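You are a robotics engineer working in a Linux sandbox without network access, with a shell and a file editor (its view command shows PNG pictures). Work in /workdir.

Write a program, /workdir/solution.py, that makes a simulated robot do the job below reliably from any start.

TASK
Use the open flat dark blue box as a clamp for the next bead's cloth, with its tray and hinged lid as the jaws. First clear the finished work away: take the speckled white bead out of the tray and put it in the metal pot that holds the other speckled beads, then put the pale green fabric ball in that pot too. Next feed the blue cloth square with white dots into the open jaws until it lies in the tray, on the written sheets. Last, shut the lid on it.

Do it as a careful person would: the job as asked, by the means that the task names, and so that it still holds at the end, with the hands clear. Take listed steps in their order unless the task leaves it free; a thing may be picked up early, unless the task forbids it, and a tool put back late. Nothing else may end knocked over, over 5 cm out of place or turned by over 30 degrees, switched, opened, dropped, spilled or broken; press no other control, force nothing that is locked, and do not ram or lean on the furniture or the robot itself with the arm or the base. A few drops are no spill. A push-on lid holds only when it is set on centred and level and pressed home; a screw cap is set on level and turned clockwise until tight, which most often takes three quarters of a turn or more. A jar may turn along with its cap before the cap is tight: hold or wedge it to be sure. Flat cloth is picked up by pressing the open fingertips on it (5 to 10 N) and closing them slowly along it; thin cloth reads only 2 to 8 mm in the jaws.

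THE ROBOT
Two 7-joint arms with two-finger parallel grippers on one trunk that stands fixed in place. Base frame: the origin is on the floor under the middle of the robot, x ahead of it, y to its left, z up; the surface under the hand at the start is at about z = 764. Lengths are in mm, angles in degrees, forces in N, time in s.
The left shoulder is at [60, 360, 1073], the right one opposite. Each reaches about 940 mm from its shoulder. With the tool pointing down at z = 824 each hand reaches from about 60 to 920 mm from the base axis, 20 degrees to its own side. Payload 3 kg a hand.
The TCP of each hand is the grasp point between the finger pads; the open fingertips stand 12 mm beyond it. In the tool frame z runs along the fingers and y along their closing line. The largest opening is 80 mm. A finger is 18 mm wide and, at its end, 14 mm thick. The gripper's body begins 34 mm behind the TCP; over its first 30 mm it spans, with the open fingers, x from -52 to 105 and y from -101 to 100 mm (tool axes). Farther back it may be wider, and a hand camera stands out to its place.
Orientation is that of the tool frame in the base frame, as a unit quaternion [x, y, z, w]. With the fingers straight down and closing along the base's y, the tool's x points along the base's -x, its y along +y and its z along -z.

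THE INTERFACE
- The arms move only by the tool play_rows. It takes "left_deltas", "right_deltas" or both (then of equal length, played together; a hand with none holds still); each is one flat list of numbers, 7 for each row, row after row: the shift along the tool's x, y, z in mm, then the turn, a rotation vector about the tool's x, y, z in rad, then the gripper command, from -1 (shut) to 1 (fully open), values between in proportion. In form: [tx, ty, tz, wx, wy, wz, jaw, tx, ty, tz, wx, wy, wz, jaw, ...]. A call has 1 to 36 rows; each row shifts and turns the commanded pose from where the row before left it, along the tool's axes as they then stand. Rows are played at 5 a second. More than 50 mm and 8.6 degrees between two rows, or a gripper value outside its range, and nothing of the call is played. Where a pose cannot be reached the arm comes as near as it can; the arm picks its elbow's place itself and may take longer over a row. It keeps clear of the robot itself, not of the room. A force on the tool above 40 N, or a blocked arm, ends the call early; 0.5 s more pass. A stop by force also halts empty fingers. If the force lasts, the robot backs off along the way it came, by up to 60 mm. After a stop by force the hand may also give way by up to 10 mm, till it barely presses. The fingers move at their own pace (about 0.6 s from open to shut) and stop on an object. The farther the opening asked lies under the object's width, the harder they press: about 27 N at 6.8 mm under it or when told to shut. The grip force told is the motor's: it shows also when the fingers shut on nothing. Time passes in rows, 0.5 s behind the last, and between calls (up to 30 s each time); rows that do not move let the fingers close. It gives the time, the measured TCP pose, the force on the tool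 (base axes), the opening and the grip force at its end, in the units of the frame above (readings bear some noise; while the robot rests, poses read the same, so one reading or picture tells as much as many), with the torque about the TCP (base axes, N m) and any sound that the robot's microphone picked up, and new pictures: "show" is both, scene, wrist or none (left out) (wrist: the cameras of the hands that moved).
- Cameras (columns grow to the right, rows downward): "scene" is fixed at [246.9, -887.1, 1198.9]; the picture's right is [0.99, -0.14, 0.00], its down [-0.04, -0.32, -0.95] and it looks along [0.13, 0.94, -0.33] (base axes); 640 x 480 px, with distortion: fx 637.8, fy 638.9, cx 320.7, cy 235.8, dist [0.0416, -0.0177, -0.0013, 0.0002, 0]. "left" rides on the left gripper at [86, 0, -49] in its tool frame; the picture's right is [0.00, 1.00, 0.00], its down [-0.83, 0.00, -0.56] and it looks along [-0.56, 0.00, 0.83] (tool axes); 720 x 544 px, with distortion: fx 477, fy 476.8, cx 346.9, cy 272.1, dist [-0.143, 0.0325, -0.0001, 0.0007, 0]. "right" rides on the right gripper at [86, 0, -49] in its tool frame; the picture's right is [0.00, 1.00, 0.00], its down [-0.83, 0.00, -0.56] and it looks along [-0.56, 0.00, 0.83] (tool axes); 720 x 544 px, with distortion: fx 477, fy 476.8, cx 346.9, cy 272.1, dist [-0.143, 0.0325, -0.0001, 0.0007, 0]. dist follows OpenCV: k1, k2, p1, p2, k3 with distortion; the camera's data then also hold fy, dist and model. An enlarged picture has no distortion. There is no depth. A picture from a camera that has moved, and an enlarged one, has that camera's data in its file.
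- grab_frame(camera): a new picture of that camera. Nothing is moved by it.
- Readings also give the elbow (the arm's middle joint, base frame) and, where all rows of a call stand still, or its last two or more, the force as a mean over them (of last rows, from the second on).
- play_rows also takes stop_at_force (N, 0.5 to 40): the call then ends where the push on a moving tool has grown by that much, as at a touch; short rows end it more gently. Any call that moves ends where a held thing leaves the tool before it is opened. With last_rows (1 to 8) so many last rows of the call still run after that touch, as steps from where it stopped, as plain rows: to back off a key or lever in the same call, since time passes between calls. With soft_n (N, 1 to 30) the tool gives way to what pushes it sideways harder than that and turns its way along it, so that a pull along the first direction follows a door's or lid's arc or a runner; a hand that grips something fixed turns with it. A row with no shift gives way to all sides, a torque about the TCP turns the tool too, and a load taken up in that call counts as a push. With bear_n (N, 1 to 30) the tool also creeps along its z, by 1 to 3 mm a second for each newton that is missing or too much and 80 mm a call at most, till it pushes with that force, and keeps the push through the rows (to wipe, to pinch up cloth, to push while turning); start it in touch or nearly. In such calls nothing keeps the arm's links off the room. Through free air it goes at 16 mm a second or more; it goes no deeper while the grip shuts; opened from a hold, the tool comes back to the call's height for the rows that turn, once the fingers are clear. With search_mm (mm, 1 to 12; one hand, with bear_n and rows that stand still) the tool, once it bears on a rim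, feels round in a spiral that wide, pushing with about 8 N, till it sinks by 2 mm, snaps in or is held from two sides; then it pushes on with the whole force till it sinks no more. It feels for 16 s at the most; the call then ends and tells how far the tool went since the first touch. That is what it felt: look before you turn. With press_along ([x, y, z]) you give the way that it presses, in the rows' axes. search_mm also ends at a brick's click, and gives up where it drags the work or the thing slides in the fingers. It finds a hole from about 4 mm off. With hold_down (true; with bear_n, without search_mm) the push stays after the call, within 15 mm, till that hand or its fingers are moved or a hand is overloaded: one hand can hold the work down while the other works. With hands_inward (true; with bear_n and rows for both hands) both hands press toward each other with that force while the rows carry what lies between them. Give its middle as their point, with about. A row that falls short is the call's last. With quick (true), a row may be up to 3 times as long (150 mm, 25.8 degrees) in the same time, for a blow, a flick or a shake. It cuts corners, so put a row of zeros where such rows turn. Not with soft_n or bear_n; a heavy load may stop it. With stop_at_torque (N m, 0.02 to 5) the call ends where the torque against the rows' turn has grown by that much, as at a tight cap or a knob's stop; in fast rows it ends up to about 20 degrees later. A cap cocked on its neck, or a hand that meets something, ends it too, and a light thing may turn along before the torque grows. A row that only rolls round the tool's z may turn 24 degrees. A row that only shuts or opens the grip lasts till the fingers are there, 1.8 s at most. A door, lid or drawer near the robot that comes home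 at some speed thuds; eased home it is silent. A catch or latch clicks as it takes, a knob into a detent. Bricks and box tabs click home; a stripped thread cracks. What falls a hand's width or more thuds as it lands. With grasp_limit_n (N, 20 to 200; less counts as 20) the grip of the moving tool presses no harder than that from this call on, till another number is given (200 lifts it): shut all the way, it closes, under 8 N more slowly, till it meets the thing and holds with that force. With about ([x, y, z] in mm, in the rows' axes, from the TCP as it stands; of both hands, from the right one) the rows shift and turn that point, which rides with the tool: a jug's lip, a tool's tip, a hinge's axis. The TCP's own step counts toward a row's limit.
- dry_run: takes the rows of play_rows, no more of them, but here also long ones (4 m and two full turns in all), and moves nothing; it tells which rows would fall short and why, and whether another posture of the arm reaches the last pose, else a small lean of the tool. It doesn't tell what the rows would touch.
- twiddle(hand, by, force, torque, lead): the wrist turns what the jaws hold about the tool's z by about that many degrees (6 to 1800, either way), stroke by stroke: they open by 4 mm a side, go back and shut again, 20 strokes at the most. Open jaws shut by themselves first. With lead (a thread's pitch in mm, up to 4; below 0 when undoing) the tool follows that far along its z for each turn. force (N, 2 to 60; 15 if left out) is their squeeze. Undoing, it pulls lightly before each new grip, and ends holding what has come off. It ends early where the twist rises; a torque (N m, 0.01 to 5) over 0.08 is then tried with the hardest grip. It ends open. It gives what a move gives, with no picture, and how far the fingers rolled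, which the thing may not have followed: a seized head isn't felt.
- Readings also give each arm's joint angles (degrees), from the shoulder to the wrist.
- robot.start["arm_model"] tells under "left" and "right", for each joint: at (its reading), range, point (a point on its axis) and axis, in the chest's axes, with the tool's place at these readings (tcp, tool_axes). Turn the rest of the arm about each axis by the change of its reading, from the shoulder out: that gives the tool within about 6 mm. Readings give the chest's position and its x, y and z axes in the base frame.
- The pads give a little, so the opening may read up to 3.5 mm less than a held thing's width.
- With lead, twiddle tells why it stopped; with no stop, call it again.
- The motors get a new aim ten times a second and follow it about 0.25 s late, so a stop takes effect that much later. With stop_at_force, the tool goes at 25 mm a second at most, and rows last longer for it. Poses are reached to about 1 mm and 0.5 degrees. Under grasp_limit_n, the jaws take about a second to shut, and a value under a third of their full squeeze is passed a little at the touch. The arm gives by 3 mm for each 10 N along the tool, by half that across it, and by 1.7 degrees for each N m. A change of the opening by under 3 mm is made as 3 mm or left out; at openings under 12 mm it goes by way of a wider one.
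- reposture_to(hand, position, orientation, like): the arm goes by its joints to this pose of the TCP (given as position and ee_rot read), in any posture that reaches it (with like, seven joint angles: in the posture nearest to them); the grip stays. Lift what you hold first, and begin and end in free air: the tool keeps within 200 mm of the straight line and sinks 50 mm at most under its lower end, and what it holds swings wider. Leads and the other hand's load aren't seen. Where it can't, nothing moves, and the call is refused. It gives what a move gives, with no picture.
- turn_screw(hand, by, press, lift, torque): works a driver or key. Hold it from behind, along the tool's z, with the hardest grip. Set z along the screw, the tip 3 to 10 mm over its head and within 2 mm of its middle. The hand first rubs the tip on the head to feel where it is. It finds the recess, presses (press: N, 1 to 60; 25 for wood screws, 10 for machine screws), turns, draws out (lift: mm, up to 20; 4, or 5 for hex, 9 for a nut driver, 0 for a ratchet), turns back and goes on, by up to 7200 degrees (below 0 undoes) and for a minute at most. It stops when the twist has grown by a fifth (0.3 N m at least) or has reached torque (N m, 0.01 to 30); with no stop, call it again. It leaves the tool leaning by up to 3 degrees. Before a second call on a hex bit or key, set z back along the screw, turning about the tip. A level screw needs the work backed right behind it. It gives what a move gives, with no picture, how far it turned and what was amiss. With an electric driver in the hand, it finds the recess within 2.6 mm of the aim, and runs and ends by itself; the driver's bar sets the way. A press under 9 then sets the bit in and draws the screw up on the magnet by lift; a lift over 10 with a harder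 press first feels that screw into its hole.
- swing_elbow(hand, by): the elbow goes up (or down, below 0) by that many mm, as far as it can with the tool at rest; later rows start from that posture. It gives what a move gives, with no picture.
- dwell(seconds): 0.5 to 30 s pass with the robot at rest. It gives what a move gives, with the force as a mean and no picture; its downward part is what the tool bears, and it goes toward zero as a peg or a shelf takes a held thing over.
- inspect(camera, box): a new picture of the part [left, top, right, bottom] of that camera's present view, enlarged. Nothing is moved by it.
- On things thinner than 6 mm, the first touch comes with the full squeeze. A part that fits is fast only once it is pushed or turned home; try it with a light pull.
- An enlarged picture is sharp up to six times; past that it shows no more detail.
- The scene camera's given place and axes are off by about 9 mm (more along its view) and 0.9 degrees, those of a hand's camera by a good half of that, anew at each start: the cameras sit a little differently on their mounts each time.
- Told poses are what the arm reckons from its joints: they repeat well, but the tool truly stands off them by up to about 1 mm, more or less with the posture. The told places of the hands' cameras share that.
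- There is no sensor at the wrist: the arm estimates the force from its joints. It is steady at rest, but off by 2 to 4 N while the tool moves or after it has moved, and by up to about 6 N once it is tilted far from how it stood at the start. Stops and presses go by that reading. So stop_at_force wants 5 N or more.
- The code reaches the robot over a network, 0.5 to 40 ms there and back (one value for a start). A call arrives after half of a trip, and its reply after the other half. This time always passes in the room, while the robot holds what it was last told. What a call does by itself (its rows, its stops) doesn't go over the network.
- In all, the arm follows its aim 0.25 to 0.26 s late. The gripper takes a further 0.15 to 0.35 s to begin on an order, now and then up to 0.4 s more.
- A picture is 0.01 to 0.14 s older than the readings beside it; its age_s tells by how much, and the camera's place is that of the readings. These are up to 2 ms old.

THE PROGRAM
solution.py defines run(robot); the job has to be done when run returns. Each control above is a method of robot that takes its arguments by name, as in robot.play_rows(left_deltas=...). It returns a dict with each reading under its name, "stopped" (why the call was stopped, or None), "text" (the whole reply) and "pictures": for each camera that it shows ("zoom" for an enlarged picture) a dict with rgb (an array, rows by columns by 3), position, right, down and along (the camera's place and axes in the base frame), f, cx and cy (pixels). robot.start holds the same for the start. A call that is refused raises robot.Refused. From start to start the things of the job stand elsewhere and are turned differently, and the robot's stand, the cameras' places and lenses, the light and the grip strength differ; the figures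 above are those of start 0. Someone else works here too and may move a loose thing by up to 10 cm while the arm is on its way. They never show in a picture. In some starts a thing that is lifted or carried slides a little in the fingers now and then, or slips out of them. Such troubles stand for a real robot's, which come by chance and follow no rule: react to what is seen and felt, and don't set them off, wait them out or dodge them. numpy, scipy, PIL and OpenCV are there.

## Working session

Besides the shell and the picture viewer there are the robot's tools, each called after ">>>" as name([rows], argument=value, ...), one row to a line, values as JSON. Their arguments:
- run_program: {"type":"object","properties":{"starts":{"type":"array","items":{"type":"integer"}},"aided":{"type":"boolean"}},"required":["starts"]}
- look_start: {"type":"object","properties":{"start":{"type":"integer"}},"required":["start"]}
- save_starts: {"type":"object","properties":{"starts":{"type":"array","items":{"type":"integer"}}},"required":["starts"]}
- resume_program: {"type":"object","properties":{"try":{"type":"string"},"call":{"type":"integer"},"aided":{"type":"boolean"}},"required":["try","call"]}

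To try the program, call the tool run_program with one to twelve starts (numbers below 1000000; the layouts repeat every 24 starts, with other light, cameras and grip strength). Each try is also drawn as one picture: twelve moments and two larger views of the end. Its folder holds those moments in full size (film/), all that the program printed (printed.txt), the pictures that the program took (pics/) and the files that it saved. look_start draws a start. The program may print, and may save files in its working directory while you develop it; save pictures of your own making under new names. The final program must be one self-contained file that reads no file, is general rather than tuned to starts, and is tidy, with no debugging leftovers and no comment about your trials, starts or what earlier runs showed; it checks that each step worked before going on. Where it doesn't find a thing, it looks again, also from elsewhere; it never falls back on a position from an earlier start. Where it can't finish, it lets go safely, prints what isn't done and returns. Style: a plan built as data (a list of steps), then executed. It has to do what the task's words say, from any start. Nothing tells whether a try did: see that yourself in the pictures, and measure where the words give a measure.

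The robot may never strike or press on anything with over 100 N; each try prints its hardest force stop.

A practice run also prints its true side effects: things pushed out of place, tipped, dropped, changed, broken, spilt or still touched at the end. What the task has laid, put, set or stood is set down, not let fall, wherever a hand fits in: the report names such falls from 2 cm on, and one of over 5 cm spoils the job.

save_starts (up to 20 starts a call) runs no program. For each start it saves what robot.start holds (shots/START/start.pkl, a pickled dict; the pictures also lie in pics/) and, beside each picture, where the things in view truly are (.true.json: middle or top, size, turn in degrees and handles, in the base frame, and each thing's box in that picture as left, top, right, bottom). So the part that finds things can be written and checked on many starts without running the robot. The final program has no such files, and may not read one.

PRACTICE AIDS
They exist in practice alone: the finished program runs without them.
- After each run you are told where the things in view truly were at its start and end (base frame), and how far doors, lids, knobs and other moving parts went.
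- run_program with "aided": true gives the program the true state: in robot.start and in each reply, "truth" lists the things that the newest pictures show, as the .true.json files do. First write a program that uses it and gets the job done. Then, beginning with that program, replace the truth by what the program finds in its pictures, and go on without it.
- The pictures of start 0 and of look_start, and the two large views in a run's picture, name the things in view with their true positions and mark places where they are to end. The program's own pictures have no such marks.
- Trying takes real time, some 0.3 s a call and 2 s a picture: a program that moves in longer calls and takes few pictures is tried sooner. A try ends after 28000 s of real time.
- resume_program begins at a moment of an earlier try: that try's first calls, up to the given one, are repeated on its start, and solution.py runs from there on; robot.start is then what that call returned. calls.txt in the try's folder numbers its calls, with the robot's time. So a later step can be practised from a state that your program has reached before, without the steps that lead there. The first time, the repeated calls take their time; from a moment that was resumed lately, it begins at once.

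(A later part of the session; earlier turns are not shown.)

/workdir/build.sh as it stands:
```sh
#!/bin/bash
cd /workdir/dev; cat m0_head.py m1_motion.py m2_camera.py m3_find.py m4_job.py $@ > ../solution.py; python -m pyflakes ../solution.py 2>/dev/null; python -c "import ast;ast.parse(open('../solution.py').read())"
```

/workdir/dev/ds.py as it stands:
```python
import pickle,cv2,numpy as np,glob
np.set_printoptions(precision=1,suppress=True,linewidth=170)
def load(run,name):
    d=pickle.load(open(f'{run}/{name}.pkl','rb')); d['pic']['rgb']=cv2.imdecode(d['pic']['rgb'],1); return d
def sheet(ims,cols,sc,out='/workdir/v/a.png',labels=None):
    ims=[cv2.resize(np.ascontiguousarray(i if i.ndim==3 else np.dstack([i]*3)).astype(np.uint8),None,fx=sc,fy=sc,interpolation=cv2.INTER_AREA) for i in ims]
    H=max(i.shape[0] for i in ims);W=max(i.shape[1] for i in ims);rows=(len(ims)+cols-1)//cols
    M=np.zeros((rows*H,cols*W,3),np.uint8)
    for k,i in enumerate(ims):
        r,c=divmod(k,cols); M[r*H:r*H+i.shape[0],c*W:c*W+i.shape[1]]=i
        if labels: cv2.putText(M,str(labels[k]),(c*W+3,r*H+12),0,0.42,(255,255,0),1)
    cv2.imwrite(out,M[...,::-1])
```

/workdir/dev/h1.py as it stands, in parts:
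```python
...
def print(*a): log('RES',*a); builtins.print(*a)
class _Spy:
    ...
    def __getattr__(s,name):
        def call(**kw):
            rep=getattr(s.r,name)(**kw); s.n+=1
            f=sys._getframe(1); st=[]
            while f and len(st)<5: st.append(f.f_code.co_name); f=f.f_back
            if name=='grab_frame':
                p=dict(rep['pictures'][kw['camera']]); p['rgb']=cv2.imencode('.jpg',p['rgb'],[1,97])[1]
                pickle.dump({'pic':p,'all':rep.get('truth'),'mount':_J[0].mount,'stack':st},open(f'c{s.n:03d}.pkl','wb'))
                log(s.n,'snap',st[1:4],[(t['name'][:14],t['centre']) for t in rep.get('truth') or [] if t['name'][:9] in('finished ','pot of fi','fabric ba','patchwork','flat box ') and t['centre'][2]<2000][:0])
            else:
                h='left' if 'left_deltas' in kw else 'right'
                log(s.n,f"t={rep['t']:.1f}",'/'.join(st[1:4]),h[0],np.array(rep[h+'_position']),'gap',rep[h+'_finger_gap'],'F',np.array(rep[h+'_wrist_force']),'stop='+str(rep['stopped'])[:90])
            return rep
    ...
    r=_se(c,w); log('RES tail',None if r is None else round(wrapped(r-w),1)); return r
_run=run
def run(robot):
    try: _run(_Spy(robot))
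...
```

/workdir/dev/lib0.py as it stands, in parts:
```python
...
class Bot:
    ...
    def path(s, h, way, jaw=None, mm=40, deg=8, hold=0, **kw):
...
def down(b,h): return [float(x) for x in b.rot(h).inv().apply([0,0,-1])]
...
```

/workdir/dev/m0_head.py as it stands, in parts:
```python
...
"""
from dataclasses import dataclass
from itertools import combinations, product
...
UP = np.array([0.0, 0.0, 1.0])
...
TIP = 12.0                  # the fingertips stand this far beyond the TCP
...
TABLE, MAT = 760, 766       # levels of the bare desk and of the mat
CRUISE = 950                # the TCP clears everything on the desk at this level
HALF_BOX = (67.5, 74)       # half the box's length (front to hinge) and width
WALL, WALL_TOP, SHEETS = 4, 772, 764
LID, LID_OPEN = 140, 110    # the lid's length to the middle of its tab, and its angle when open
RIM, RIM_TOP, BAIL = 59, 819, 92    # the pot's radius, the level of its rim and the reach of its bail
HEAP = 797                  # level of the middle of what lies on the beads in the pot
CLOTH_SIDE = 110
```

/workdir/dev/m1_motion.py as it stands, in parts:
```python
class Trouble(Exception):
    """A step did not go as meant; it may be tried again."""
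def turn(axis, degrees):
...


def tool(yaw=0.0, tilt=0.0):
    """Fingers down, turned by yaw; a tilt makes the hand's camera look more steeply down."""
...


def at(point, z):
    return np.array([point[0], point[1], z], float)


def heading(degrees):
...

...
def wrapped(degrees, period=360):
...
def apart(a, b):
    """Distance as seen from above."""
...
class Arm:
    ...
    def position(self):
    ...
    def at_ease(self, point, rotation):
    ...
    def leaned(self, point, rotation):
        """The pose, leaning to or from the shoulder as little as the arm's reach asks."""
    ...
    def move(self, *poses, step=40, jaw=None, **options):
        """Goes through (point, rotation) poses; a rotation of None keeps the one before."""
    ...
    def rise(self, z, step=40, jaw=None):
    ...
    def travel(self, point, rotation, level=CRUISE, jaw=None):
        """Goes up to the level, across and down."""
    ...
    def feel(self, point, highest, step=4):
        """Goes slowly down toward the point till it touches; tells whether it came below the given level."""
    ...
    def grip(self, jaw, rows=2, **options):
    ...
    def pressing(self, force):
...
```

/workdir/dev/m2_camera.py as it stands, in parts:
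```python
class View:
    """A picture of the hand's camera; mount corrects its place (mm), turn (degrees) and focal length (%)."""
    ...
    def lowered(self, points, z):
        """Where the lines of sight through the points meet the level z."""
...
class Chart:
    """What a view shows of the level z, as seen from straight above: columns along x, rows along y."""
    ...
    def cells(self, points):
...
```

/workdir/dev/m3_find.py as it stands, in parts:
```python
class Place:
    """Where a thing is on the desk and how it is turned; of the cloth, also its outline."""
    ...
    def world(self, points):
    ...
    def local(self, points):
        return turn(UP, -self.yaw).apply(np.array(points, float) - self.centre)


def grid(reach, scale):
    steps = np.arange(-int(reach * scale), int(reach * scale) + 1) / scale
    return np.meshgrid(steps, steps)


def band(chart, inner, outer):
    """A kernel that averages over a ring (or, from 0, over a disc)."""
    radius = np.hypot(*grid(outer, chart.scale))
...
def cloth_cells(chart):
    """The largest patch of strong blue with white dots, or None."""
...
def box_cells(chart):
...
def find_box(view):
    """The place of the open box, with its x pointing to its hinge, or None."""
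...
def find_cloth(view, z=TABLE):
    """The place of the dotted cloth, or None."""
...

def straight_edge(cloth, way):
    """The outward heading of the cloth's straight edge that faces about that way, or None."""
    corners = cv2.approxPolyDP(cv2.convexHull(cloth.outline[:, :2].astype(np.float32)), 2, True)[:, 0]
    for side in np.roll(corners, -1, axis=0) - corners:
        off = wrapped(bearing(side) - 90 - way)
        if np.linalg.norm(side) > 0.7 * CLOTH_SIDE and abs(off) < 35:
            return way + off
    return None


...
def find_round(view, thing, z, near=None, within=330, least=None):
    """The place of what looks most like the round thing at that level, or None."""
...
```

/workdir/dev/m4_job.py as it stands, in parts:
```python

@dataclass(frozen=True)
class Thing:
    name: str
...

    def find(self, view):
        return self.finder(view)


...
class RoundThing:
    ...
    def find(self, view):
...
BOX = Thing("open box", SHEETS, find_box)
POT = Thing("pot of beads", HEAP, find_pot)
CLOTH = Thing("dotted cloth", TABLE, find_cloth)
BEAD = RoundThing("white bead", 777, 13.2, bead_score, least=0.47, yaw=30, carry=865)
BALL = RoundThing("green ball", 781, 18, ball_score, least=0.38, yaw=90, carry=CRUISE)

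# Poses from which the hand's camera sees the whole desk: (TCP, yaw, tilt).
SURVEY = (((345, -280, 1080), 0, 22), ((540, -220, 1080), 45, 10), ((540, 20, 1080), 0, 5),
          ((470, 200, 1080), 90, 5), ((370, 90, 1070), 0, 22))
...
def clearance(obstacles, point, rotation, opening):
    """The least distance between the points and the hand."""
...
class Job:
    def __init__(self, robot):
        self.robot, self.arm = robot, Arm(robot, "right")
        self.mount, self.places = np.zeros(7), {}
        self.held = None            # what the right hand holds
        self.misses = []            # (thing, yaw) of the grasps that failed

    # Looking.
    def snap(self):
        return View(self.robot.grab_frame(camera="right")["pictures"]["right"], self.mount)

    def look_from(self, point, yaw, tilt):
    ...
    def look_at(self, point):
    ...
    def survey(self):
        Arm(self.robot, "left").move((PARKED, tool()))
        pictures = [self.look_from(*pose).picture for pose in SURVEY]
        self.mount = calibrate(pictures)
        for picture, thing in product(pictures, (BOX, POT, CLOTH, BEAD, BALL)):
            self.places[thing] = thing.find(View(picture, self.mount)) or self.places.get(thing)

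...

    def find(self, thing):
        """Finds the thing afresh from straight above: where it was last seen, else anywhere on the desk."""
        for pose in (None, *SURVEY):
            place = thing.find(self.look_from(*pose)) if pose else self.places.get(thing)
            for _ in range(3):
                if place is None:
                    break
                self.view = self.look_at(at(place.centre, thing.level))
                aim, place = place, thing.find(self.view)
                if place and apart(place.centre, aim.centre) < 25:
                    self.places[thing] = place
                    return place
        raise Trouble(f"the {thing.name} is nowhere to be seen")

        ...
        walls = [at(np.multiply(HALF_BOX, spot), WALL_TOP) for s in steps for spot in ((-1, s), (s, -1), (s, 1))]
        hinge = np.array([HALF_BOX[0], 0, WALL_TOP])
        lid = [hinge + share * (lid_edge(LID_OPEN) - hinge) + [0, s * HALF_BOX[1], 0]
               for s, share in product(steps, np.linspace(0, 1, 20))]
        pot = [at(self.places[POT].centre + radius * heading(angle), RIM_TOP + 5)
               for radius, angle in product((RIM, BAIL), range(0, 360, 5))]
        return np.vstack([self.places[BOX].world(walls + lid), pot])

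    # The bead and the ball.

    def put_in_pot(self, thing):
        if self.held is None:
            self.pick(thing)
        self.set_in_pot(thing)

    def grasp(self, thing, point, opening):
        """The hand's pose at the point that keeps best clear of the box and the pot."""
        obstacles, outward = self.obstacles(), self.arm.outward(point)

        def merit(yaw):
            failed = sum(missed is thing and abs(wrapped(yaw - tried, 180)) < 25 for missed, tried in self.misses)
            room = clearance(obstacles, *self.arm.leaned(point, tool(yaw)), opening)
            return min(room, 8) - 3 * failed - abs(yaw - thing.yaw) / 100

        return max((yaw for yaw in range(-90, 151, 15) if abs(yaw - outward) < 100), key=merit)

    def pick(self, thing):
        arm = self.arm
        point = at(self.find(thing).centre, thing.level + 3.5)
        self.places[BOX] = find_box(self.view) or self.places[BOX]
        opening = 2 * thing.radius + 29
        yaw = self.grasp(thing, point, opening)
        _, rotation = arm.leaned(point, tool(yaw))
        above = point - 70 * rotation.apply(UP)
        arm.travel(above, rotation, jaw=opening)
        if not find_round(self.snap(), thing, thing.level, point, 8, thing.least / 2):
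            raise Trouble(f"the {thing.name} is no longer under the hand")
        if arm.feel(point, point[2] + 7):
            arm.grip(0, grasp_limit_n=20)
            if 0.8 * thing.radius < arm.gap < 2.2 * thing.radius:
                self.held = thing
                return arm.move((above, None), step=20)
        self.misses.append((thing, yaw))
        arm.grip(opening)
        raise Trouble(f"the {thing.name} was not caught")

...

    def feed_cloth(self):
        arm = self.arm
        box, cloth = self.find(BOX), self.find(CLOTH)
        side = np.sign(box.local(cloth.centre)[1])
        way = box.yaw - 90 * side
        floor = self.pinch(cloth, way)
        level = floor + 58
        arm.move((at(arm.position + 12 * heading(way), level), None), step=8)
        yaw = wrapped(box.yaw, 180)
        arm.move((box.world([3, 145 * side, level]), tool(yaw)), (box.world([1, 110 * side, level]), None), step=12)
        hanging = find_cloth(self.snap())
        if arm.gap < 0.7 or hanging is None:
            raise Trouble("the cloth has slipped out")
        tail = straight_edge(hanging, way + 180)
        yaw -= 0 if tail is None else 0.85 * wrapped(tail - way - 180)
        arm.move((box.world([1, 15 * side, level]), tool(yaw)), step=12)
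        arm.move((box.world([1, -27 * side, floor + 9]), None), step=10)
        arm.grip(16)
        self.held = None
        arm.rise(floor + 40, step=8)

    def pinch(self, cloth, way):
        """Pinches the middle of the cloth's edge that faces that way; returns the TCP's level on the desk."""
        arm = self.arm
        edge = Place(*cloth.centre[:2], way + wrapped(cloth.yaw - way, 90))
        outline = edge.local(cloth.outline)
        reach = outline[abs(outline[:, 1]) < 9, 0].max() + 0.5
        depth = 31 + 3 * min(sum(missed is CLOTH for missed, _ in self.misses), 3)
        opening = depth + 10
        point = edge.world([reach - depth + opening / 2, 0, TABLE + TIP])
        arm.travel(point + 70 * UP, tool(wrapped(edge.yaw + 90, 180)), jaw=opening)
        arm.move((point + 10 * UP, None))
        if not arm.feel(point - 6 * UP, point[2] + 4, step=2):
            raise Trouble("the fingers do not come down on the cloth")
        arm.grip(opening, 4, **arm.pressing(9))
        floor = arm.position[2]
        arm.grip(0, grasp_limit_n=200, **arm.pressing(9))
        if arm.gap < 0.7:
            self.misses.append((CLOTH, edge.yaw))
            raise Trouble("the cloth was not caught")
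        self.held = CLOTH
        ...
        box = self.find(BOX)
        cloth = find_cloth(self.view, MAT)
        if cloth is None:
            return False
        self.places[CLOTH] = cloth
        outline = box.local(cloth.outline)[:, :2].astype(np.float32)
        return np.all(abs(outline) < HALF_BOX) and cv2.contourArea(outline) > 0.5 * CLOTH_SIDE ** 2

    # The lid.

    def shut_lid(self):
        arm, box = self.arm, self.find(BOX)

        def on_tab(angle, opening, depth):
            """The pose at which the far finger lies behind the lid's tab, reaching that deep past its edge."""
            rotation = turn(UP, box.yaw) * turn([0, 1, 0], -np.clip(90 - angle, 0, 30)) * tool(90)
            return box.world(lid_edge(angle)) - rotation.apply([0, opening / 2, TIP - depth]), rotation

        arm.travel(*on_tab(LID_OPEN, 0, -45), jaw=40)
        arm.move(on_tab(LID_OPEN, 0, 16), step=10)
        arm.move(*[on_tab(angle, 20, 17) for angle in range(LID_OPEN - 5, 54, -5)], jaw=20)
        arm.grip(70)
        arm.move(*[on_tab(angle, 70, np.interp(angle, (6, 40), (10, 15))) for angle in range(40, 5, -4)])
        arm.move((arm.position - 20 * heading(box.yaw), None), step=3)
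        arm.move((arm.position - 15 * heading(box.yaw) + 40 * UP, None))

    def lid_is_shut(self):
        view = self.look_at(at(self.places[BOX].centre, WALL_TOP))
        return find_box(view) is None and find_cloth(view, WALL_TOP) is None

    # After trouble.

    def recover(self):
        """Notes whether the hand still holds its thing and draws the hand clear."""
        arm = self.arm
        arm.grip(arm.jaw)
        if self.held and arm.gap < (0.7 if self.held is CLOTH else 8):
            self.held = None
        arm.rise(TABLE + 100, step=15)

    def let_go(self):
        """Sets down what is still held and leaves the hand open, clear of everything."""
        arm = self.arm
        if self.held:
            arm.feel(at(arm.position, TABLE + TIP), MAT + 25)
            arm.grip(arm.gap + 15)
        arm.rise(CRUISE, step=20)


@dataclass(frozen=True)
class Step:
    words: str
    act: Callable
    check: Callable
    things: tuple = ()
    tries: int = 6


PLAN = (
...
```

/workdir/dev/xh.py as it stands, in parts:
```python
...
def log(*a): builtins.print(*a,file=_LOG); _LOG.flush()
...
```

>>> run_program(starts=[27,52], aided=true)

```text
start 27: the program ran to its end; ended at 59 s after 50 calls; force stops 0; side effects: none; picture: runs/025_start27/film.png
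truly, at the start (base frame, mm): finished fabric bead middle [388.0, 41.0, 777.0], turned -91.0 degrees; pot of finished beads middle [330.0, -231.0, 790.0], turned 144.0 degrees; fabric ball middle [655.0, -69.0, 781.0], turned -90.0 degrees; patchwork square middle [370.0, 290.0, 760.0], its own corners [[311.0, 341.0, 760.0], [319.0, 231.0, 760.0], [429.0, 239.0, 760.0], [421.0, 349.0, 760.0]], 100% lying open; flat box for recipe sheets middle [410.0, 70.0, 766.0], turned -90.0 degrees; lid of the recipe box middle [502.0, 70.0, 837.0], turned to 110.0 degrees (shut 0.0, open 110.0); bail of the small aluminium pot middle [775.0, -256.0, 828.0], turned to -0.0 degrees (shut 0.0, open 165.0); threaded needle middle [654.0, -78.0, 787.0], turned 83.0 degrees; leather thimble middle [666.0, -125.0, 772.0], turned -82.0 degrees; glass-headed pin middle [761.0, 183.0, 809.0], turned -47.0 degrees; small aluminium pot middle [771.0, -205.0, 796.0], turned -85.0 degrees; glass-headed pin middle [752.0, 166.0, 808.0], turned 4.0 degrees; fabric scrap middle [681.0, -169.0, 766.0], its own corners [[677.0, -168.0, 766.0], [677.0, -172.0, 766.0], [686.0, -169.0, 766.0], [682.0, -165.0, 766.0]], 100% lying open; fabric scrap middle [688.0, -164.0, 766.0], its own corners [[685.0, -160.0, 766.0], [685.0, -169.0, 766.0], [690.0, -168.0, 766.0], [692.0, -159.0, 766.0]], 100% lying open; fabric scrap middle [680.0, -176.0, 766.0], its own corners [[677.0, -171.0, 766.0], [675.0, -181.0, 766.0], [682.0, -184.0, 766.0], [685.0, -170.0, 767.0]], 100% lying open; fabric scrap middle [698.0, -158.0, 766.0], its own corners [[693.0, -157.0, 766.0], [693.0, -162.0, 766.0], [703.0, -162.0, 766.0], [702.0, -152.0, 766.0]], 100% lying open
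truly, at the end (base frame, mm): finished fabric bead middle [388.0, 41.0, 777.0], turned -91.0 degrees; pot of finished beads middle [330.0, -231.0, 790.0], turned 144.0 degrees; fabric ball middle [655.0, -69.0, 781.0], turned -90.0 degrees; patchwork square middle [356.0, 293.0, 761.0], its own corners [[308.0, 344.0, 771.0], [302.0, 250.0, 760.0], [407.0, 238.0, 760.0], [405.0, 347.0, 760.0]], 85% lying open; flat box for recipe sheets middle [410.0, 70.0, 766.0], turned -90.0 degrees; lid of the recipe box middle [502.0, 70.0, 837.0], turned to 110.0 degrees (shut 0.0, open 110.0); recipe sheet middle [410.0, 70.0, 764.0], its own corners [[351.0, 134.0, 764.0], [354.0, 4.0, 764.0], [469.0, 6.0, 764.0], [466.0, 136.0, 764.0]], 100% lying open; recipe sheet middle [410.0, 70.0, 764.0], its own corners [[354.0, 136.0, 764.0], [351.0, 6.0, 764.0], [466.0, 4.0, 764.0], [469.0, 134.0, 764.0]], 100% lying open; glass-headed pin middle [752.0, 166.0, 808.0], turned 4.0 degrees; glass-headed pin middle [761.0, 183.0, 809.0], turned -47.0 degrees; scrap bowl middle [740.0, 355.0, 782.0], turned -90.0 degrees; long darning needle middle [762.0, 149.0, 817.0], turned 56.0 degrees; glass-headed pin middle [779.0, 191.0, 808.0], turned -99.0 degrees; finished fabric bead middle [705.0, 477.0, 773.0], turned -90.0 degrees; pincushion middle [775.0, 168.0, 788.0], turned -90.0 degrees; glass-headed pin middle [781.0, 149.0, 809.0], turned 107.0 degrees
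truly, parts that move: lid of the recipe box turns from 0 (shut) to 110 (open) degrees: 110 at the start, 110 to 110 on the way, 110 at the end; bail of the small aluminium pot turns from 0 (shut) to 165 (open) degrees: -0 at the start, -0 to -0 on the way, -0 at the end; craft scale tare button slides from 0 (shut) to 2 (open) mm: -0 at the start, -0 to -0 on the way, -0 at the end

start 52: the program ran to its end; ended at 61 s after 50 calls; force stops 0; side effects: none; picture: runs/025_start52/film.png
truly, at the start (base frame, mm): finished fabric bead middle [388.0, 41.0, 777.0], turned -91.0 degrees; pot of finished beads middle [306.0, -409.0, 790.0], turned 168.0 degrees; fabric ball middle [655.0, -69.0, 781.0], turned -90.0 degrees; patchwork square middle [370.0, 290.0, 760.0], its own corners [[311.0, 341.0, 760.0], [319.0, 231.0, 760.0], [429.0, 239.0, 760.0], [421.0, 349.0, 760.0]], 100% lying open; flat box for recipe sheets middle [410.0, 70.0, 766.0], turned -90.0 degrees; lid of the recipe box middle [502.0, 70.0, 837.0], turned to 110.0 degrees (shut 0.0, open 110.0); glass-headed pin middle [752.0, 166.0, 808.0], turned 4.0 degrees; glass-headed pin middle [761.0, 183.0, 809.0], turned -47.0 degrees; glass-headed pin middle [779.0, 191.0, 808.0], turned -99.0 degrees; long darning needle middle [762.0, 149.0, 817.0], turned 56.0 degrees; scrap bowl middle [740.0, 355.0, 782.0], turned -90.0 degrees; glass-headed pin middle [793.0, 178.0, 809.0], turned -150.0 degrees; glass-headed pin middle [781.0, 149.0, 809.0], turned 107.0 degrees; glass-headed pin middle [797.0, 159.0, 808.0], turned 159.0 degrees; pincushion middle [775.0, 168.0, 788.0], turned -90.0 degrees; recipe sheet middle [410.0, 70.0, 764.0], its own corners [[351.0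, 134.0, 764.0], [354.0, 4.0, 764.0], [469.0, 6.0, 764.0], [466.0, 136.0, 764.0]], 100% lying open
truly, at the end (base frame, mm): finished fabric bead middle [388.0, 41.0, 777.0], turned -91.0 degrees; pot of finished beads middle [306.0, -409.0, 790.0], turned 168.0 degrees; fabric ball middle [655.0, -69.0, 781.0], turned -90.0 degrees; patchwork square middle [384.0, 264.0, 763.0], its own corners [[330.0, 299.0, 775.0], [345.0, 212.0, 760.0], [442.0, 235.0, 760.0], [418.0, 291.0, 788.0]], 64% lying open; flat box for recipe sheets middle [410.0, 70.0, 766.0], turned -90.0 degrees; lid of the recipe box middle [502.0, 70.0, 837.0], turned to 110.0 degrees (shut 0.0, open 110.0); recipe sheet middle [410.0, 70.0, 764.0], its own corners [[351.0, 134.0, 764.0], [354.0, 4.0, 764.0], [469.0, 6.0, 764.0], [466.0, 136.0, 764.0]], 100% lying open; recipe sheet middle [410.0, 70.0, 764.0], its own corners [[354.0, 136.0, 764.0], [351.0, 6.0, 764.0], [466.0, 4.0, 764.0], [469.0, 134.0, 764.0]], 100% lying open; glass-headed pin middle [752.0, 166.0, 808.0], turned 4.0 degrees; glass-headed pin middle [761.0, 183.0, 809.0], turned -47.0 degrees; scrap bowl middle [740.0, 355.0, 782.0], turned -90.0 degrees; long darning needle middle [762.0, 149.0, 817.0], turned 56.0 degrees; glass-headed pin middle [779.0, 191.0, 808.0], turned -99.0 degrees; finished fabric bead middle [705.0, 477.0, 773.0], turned -90.0 degrees; pincushion middle [775.0, 168.0, 788.0], turned -90.0 degrees; glass-headed pin middle [781.0, 149.0, 809.0], turned 107.0 degrees
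truly, parts that move: lid of the recipe box turns from 0 (shut) to 110 (open) degrees: 110 at the start, 110 to 110 on the way, 110 at the end; craft scale tare button slides from 0 (shut) to 2 (open) mm: -0 at the start, -0 to -0 on the way, -0 at the end
```

```bash
cd /workdir; cat runs/025_*/log.txt | sed -e 's/\.0\b//g' | paste - - ; cd dev; python - <<'E'
from ds import *
fs=sorted(glob.glob('/workdir/runs/025_*/z*.png'))
ims=[cv2.imread(f)[...,::-1] for f in fs]
sheet(ims,6,200/ims[0].shape[1],labels=[f[-6:-4] for f in fs])
E
```

```text
T 0 1 (760, 1) 773.2 [0, 0, 0] 0	T 1 2 (760, 1) 773.3 [0, 0, 13] 1.5
T 2 3 (771, 0.9) 773.7 [11, 11, 11] 0	T 3 0 (771, 0.88) 773.1 [11, 11, 11] 0
T 0 2 (760, 1) 772.6 [0, 0, 3] 0	T 1 3 (764, 0.98) 773.6 [4, 4, 4] 0
T 2 0 (765, 0.93) 772.7 [5, 6, 27] 0	T 3 1 (771, 0.83) 772.5 [12, 12, 18] 0
```

View /workdir/v/a.png

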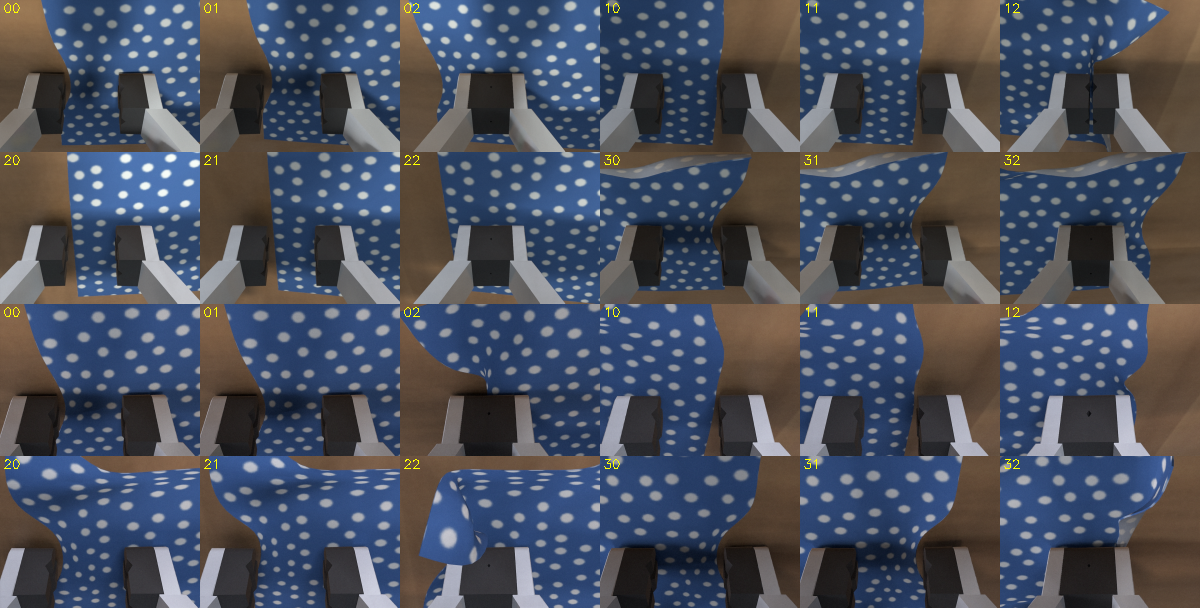

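```bash
cd /workdir/dev; python - <<'E'
exec(open('pre.py').read())
ims=[]
for r in sorted(glob.glob('/workdir/runs/01[89]_*')):
    fs=sorted(glob.glob(r+'/c*.pkl')); d=load(r,os.path.basename(fs[-1])[:-4])
    if 'lid_is_shut' not in d['stack']: continue
    v=View(d['pic'],d['mount']); c=v.lowered(v.eye+v.axes[2],WALL_TOP)
    import re
    b=[float(x) for x in re.findall(r'open box \[ *([\d.]+) +([\d.]+)',open(r+'/log.txt').read())[-1]]
    ch=Chart(v,WALL_TOP,b,100); t=box_cells(ch)
    print(r[-8:],b,t[45:155,45:155].mean().round(2),ch.seen[45:155,45:155].mean().round(2)); ims+=[ch.rgb,t*255]
sheet(ims,8,0.7)
E
```

```text
start147 [409.9, 68.6] 0.75 1.0
tart1009 [408.8, 70.2] 0.74 1.0
tart2018 [410.8, 117.6] 0.74 1.0
tart3003 [411.0, 68.6] 0.77 1.0
tart5021 [408.9, 120.9] 0.73 1.0
rt600006 [410.5, 121.3] 0.77 1.0
tart7015 [409.3, 119.3] 0.75 1.0
```

View /workdir/v/a.png

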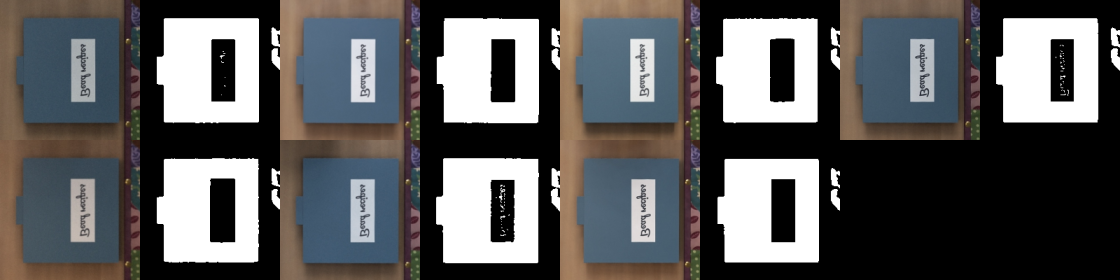

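```bash
cd /workdir/dev; cp m4_job.py m4_old.py; python - <<'E'
s=open('m4_job.py').read()
def rep(a,b):
    global s
    assert s.count(a)==1,(s.count(a),a); s=s.replace(a,b)
def between(a,b,new):
    global s
    i=s.index(a); j=s.index(b,i); s=s[:i]+new+s[j:]

rep('''    def find(self, view):
        return self.finder(view)
''','''    def find(self, view, expected=None):
        return self.finder(view)
''')
rep('''    def find(self, view):
        return find_round(view, self, self.level)
''','''    def find(self, view, expected=None):
        there = expected and find_round(view, self, self.level, expected.centre, 20, 0.75 * self.least)
        return there or find_round(view, self, self.level)
''')
rep('''        self.mount, self.places = np.zeros(7), {}
        self.held = None            # what the right hand holds
        self.misses = []            # (thing, yaw) of the grasps that failed
''','''        self.mount = np.zeros(7)    # the correction of the right camera's mount
        self.places = {}            # where each thing was last seen
        self.view = None            # the newest view
        self.held = None            # what the right hand holds
        self.misses = []            # (thing, yaw) of the grasps that failed
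''')
rep('''        return View(self.robot.grab_frame(camera="right")["pictures"]["right"], self.mount)
''','''        self.view = View(self.robot.grab_frame(camera="right")["pictures"]["right"], self.mount)
        return self.view
''')
between('''        for picture, thing in product(pictures''','''    def find(self, thing):''','''        views = [View(picture, self.mount) for picture in pictures]
        for view, thing in product(views, THINGS):
            self.places[thing] = thing.find(view) or self.places.get(thing)
        box = self.places[BOX]
        for view in views if box else ():
            self.places[BEAD] = find_round(view, BEAD, BEAD.level, box.centre, HALF_BOX[1]) or self.places[BEAD]

    def knows_the_desk(self):
        return all(self.places[thing] or self.find(thing) for thing in THINGS)

''')
rep('''                self.view = self.look_at(at(place.centre, thing.level))
                aim, place = place, thing.find(self.view)
''','''                aim, place = place, thing.find(self.look_at(at(place.centre, thing.level)), place)
''')
rep('''carry=CRUISE)

''','''carry=CRUISE)
THINGS = (BOX, POT, CLOTH, BEAD, BALL)

''')
rep('''    # The bead and the ball.
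''','''    def missed(self, thing, yaw=None):
        """How many grasps of the thing have failed (with the hand turned about so)."""
        return sum(tried is thing and (yaw is None or abs(wrapped(yaw - turned, 180)) < 25)
                   for tried, turned in self.misses)

    # The bead and the ball.
''')
between('''    def grasp(self, thing, point, opening):''','''    def pick(self, thing):''','''    def grasp_yaw(self, thing, point, opening):
        """The hand's turn at the point that keeps it best clear of the box and the pot."""
        obstacles, outward = self.obstacles(), self.arm.outward(point)

        def merit(yaw):
            room = clearance(obstacles, *self.arm.leaned(point, tool(yaw)), opening)
            return min(room, 8) - 3 * self.missed(thing, yaw) - abs(yaw - thing.yaw) / 100

        return max((yaw for yaw in range(-90, 151, 15) if abs(yaw - outward) < 100), key=merit)

''')
rep('self.grasp(thing, point, opening)','self.grasp_yaw(thing, point, opening)')
between('''    def feed_cloth(self):''','''    # The lid.''','''    def feed_cloth(self):
        box, cloth = self.find(BOX), self.find(CLOTH)
        edge = self.edge_pinch(box, cloth)
        if edge:
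            self.pinch(cloth, *edge)
            self.draw_in(box)
        else:
            self.pinch(cloth, *self.fold_pinch(box, cloth))
            self.lower_in(box, cloth)

    def edge_pinch(self, box, cloth):
        """(point, yaw, opening) that take a cloth beside the box by the middle of its near edge, or None."""
        way = box.yaw - 90 * np.sign(box.local(cloth.centre)[1])
        edge = Place(*cloth.centre[:2], way + wrapped(cloth.yaw - way, 90))
        outline = edge.local(cloth.outline)
        reach = outline[abs(outline[:, 1]) < 9, 0].max() + 0.5
        opening, yaw = HEM + 10, wrapped(edge.yaw + 90, 180)
        point = edge.world([reach - HEM + opening / 2, 0, TABLE + TIP])
        along, across, _ = abs(box.local(point))
        fit = (self.missed(CLOTH) < 2 and cloth.area > 0.7 * CLOTH_SIDE ** 2 and along < 90 and across > 115
               and abs(wrapped(yaw - self.arm.outward(point))) < 110 and self.arm.at_ease(point, tool(yaw))
               and clearance(self.obstacles(), point, tool(yaw), opening) > 4)
        return (point, yaw, opening) if fit else None

    def fold_pinch(self, box, cloth):
        """(point, yaw, opening) that gather a fold wherever the cloth lies, if possible outside the tray."""
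        arm, obstacles, opening, choices = self.arm, self.obstacles(), 56, []
        outward = arm.outward(cloth.centre)
        for x, y, off in product(range(-60, 61, 8), range(-60, 61, 8), range(-90, 31, 30)):
            point, yaw = at(cloth.centre + [x, y, 0], TABLE + TIP), outward + off
            if cloth.inside(point) < 5 or (off and not arm.at_ease(point, tool(yaw))):
                continue
            if clearance(obstacles, *arm.leaned(point, tool(yaw)), opening) < 3:
                continue
            covered = sum(min(cloth.inside(point + side * opening / 2 * heading(yaw + 90)), 6) for side in (-1, 1))
            in_tray = np.all(abs(box.local(point)[:2]) < HALF_BOX)
            merit = covered - 25 * in_tray - 6 * self.missed(CLOTH, yaw) - np.hypot(x, y) / 10 - abs(off + 30) / 100
            choices.append((merit, point, yaw, opening))
        if not choices:
            raise Trouble("the fingers find no room on the cloth")
        return max(choices, key=lambda choice: choice[0])[1:]

    def pinch(self, cloth, point, yaw, opening):
        """Presses the open fingertips down at the point and shuts them along the desk."""
        arm = self.arm
        _, rotation = arm.leaned(point, tool(yaw))
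        arm.travel(point - 70 * rotation.apply(UP), rotation, jaw=opening)
        seen = find_cloth(self.snap())
        if seen is None or abs(seen.inside(point) - cloth.inside(point)) > 15:
            raise Trouble("the cloth is no longer under the hand")
        arm.move((point + 16 * UP, None))
        if not arm.feel(point - 6 * UP, MAT + TIP + 6, step=2):
            raise Trouble("the fingers do not come down on the cloth")
        arm.grip(opening, 4, **arm.pressing(9))
        arm.grip(0, grasp_limit_n=200, **arm.pressing(9))
        if arm.gap < 0.7:
            self.misses.append((CLOTH, yaw))
            raise Trouble("the cloth was not caught")
        self.held = CLOTH

    def draw_in(self, box):
        """Leads the cloth by its edge over the side wall and across the tray, its far edge trailing."""
        arm = self.arm
        _, across, floor = box.local(arm.position)
        side, level, yaw = np.sign(across), floor + 58, wrapped(box.yaw, 180)
        way, entry = box.yaw - 90 * side, min(abs(across) - 15, 145)
        arm.move((at(arm.position + 12 * heading(way), level), None), step=8)
        arm.move((box.world([3, entry * side, level]), tool(yaw)),
                 (box.world([1, (entry - 35) * side, level]), None), step=12)
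        hanging = find_cloth(self.snap())
        tail = hanging and straight_edge(hanging, way + 180)
        yaw -= 0 if tail is None else 0.85 * wrapped(tail - way - 180)
        arm.move((box.world([1, 15 * side, level]), tool(yaw)), step=12)
        self.lay_down(box.world([1, -27 * side, floor + 9]))

    def lower_in(self, box, cloth):
        """Lifts the cloth clear and lets it down into the tray, its long end first."""
        arm, rotation = self.arm, tool(wrapped(box.yaw, 180))
        bulk = (rotation * arm.rotation.inv()).apply(at(cloth.centre - arm.position, 0))
        shift = np.clip(0.6 * turn(UP, -box.yaw).apply(at(bulk, 0)), -22, 22)
        length = max(apart(corner, arm.position) for corner in cloth.outline)
        level = SHEETS + TIP + length + 20
        arm.rise(level, step=12)
        arm.move((box.world(at(shift, level)), rotation), step=20)
        arm.move((box.world(at(shift, SHEETS + TIP + 0.7 * length)), None), step=12)
        self.lay_down(box.world(at(-shift, SHEETS + TIP + 8)))

    def lay_down(self, point):
        arm = self.arm
        arm.move((point, None), step=10)
        arm.grip(16)
        self.held = None
        arm.rise(point[2] + 30, step=8)

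    def cloth_is_in_tray(self):
        box = self.find(BOX)
        cloth = find_cloth(self.view, MAT)
        return cloth is not None and np.all(abs(box.local(cloth.outline)[:, :2]) < HALF_BOX)

''')
between('''        arm.travel(*on_tab(LID_OPEN, 0, -45), jaw=40)''','''    # After trouble.''','''        arm.travel(*on_tab(LID_OPEN, 0, -45), jaw=40)
        self.snap()
        arm.move(on_tab(LID_OPEN, 0, 16), step=10, stop_at_force=10)
        arm.move(*[on_tab(angle, 20, 17) for angle in range(LID_OPEN - 5, 54, -5)], jaw=20)
        arm.grip(70)
        arm.move(*[on_tab(angle, 70, np.interp(angle, (6, 40), (10, 15))) for angle in range(40, 5, -4)])
        arm.move((arm.position - 20 * heading(box.yaw), None), step=3)
        arm.move((arm.position - 15 * heading(box.yaw) + 40 * UP, None))
        self.press_lid(box)

    def press_lid(self, box):
        """Presses lightly on the front of the lid, so that it lies on the walls and not on a fold."""
        arm, point = self.arm, box.world([-50, 0, WALL_TOP + TIP])
        arm.move(arm.leaned(point + 50 * UP, tool(box.yaw + 90)), (point + 20 * UP, None), step=20, jaw=0)
        if not arm.feel(point - 2 * UP, point[2] + 8, step=2):
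            raise Trouble("the lid does not go down")
        arm.rise(point[2] + 40, step=20)

    def lid_is_shut(self):
        box = self.places[BOX]
        view = self.look_at(at(box.centre, WALL_TOP))
        front = Chart(view, WALL_TOP, box.world([-32, 0, 0]), 22)
        return box_cells(front).mean() > 0.8 and find_box(view) is None and find_cloth(view, WALL_TOP) is None

''')
between('''    def recover(self):''','''@dataclass(frozen=True)
class Step''','''    def recover(self):
        """Notes whether the hand still holds its thing and draws the hand clear; the cloth is put down."""
        arm = self.arm
        arm.grip(arm.jaw)
        if self.held and arm.gap < (0.7 if self.held is CLOTH else 8):
            self.held = None
        if self.held is CLOTH:
            self.put_down()
        arm.rise(TABLE + 100, step=15)

    def put_down(self):
        """Lowers what is held till it touches, and opens the fingers."""
        arm = self.arm
        arm.feel(at(arm.position, TABLE + TIP), RIM_TOP + 20)
        arm.grip(arm.gap + 15)
        self.held = None

    def let_go(self):
        """Leaves the hand empty and clear of everything."""
        with suppress(Trouble, self.robot.Refused):
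            if self.held:
                self.put_down()
            self.arm.rise(CRUISE, step=20)


''')
open('m4_job.py','w').write(s)

s=open('m0_head.py').read()
rep('from dataclasses import','from contextlib import suppress\nfrom dataclasses import')
rep('WALL, WALL_TOP, SHEETS = 4, 772, 764\n','WALL_TOP, SHEETS = 772, 764 # levels of the tray\'s rim and of the sheets in it\n')
rep('CLOTH_SIDE = 110\n','CLOTH_SIDE = 110\nHEM = 39                    # so much of the cloth\'s edge is gathered between the fingers\n')
open('m0_head.py','w').write(s)

s=open('m3_find.py').read()
rep('''        return turn(UP, -self.yaw).apply(np.array(points, float) - self.centre)
''','''        return turn(UP, -self.yaw).apply(np.array(points, float) - self.centre)

    @property
    def area(self):
        return cv2.contourArea(self.outline[:, :2].astype(np.float32))

    def inside(self, point):
        """How far the point lies inside the outline; below 0 outside it."""
        return cv2.pointPolygonTest(self.outline[:, :2].astype(np.float32), (float(point[0]), float(point[1])), True)
''')
open('m3_find.py','w').write(s)
E
grep -n "WALL\b" m[0-4]*_*.py | grep -v old; cd ..; ./build.sh h1.py
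```

```text
(no output)
```

```bash
cd /workdir/dev; python - <<'E'
s=open('m4_job.py').read()
def rep(a,b):
    global s
    assert s.count(a)==1,(s.count(a),a); s=s.replace(a,b)
rep('''        seen = find_cloth(self.snap())
        if seen is None or abs(seen.inside(point) - cloth.inside(point)) > 15:
''','''        if not cloth_is_there(self.snap(), cloth):
''')
open('m4_job.py','w').write(s)
s=open('m3_find.py').read()
rep('''def straight_edge(''','''def cloth_is_there(view, cloth):
    """Whether the view, as far as it reaches, still shows the cloth in that place."""
    chart = Chart(view, TABLE, cloth.centre, reach=110)
    patch = cloth_cells(chart)
    expected = cv2.fillPoly(np.zeros(chart.seen.shape, np.uint8), [np.int32(chart.cells(cloth.outline))], 1)
    return patch is not None and patch[(expected > 0) & chart.seen].mean() > 0.75


def straight_edge(''')
open('m3_find.py','w').write(s)
s=open('h1.py').read()
rep('''            rep=getattr(s.r,name)(**kw); s.n+=1
''','''            rep=getattr(s.r,name)(**kw); s.n+=1
            for t in rep.get('truth') or []: _T[t['name']]=t
''')
rep('_J=[]\n','_J=[]; _T={}\n')
rep('_run=run\n','''_cit=Job.cloth_is_in_tray
def _c(self):
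    r=_cit(self); t=_T.get('patchwork square'); c=find_cloth(self.view,MAT)
    log('RES in tray',bool(r),c and round(c.area/12100,2),c and abs(self.places[BOX].local(c.outline)[:,:2]).max(0),t and (t['lies_open'],t['top_z'])); return r
_pi=Job.pinch
def _p(self,cloth,point,yaw,opening):
    try: _pi(self,cloth,point,yaw,opening)
    finally: log('RES pinch',point[:2],round(yaw),opening,'gap',self.arm.gap)
Job.pinch=_p
_pl=Job.press_lid
def _q(self,box):
    f=self.arm.feel
    def g(*a,**k):
        r=f(*a,**k); log('RES lid felt at',self.arm.position[2]); return r
    self.arm.feel=g
    try: _pl(self,box)
    finally: del self.arm.feel
Job.press_lid=_q
PLAN=tuple(Step(p.words,p.act,_c if p.check is _cit else p.check,p.things,p.tries) for p in PLAN)
_run=run
''')
open('h1.py','w').write(s)
E
cd ..; ./build.sh h1.py
```

```text
(no output)
```

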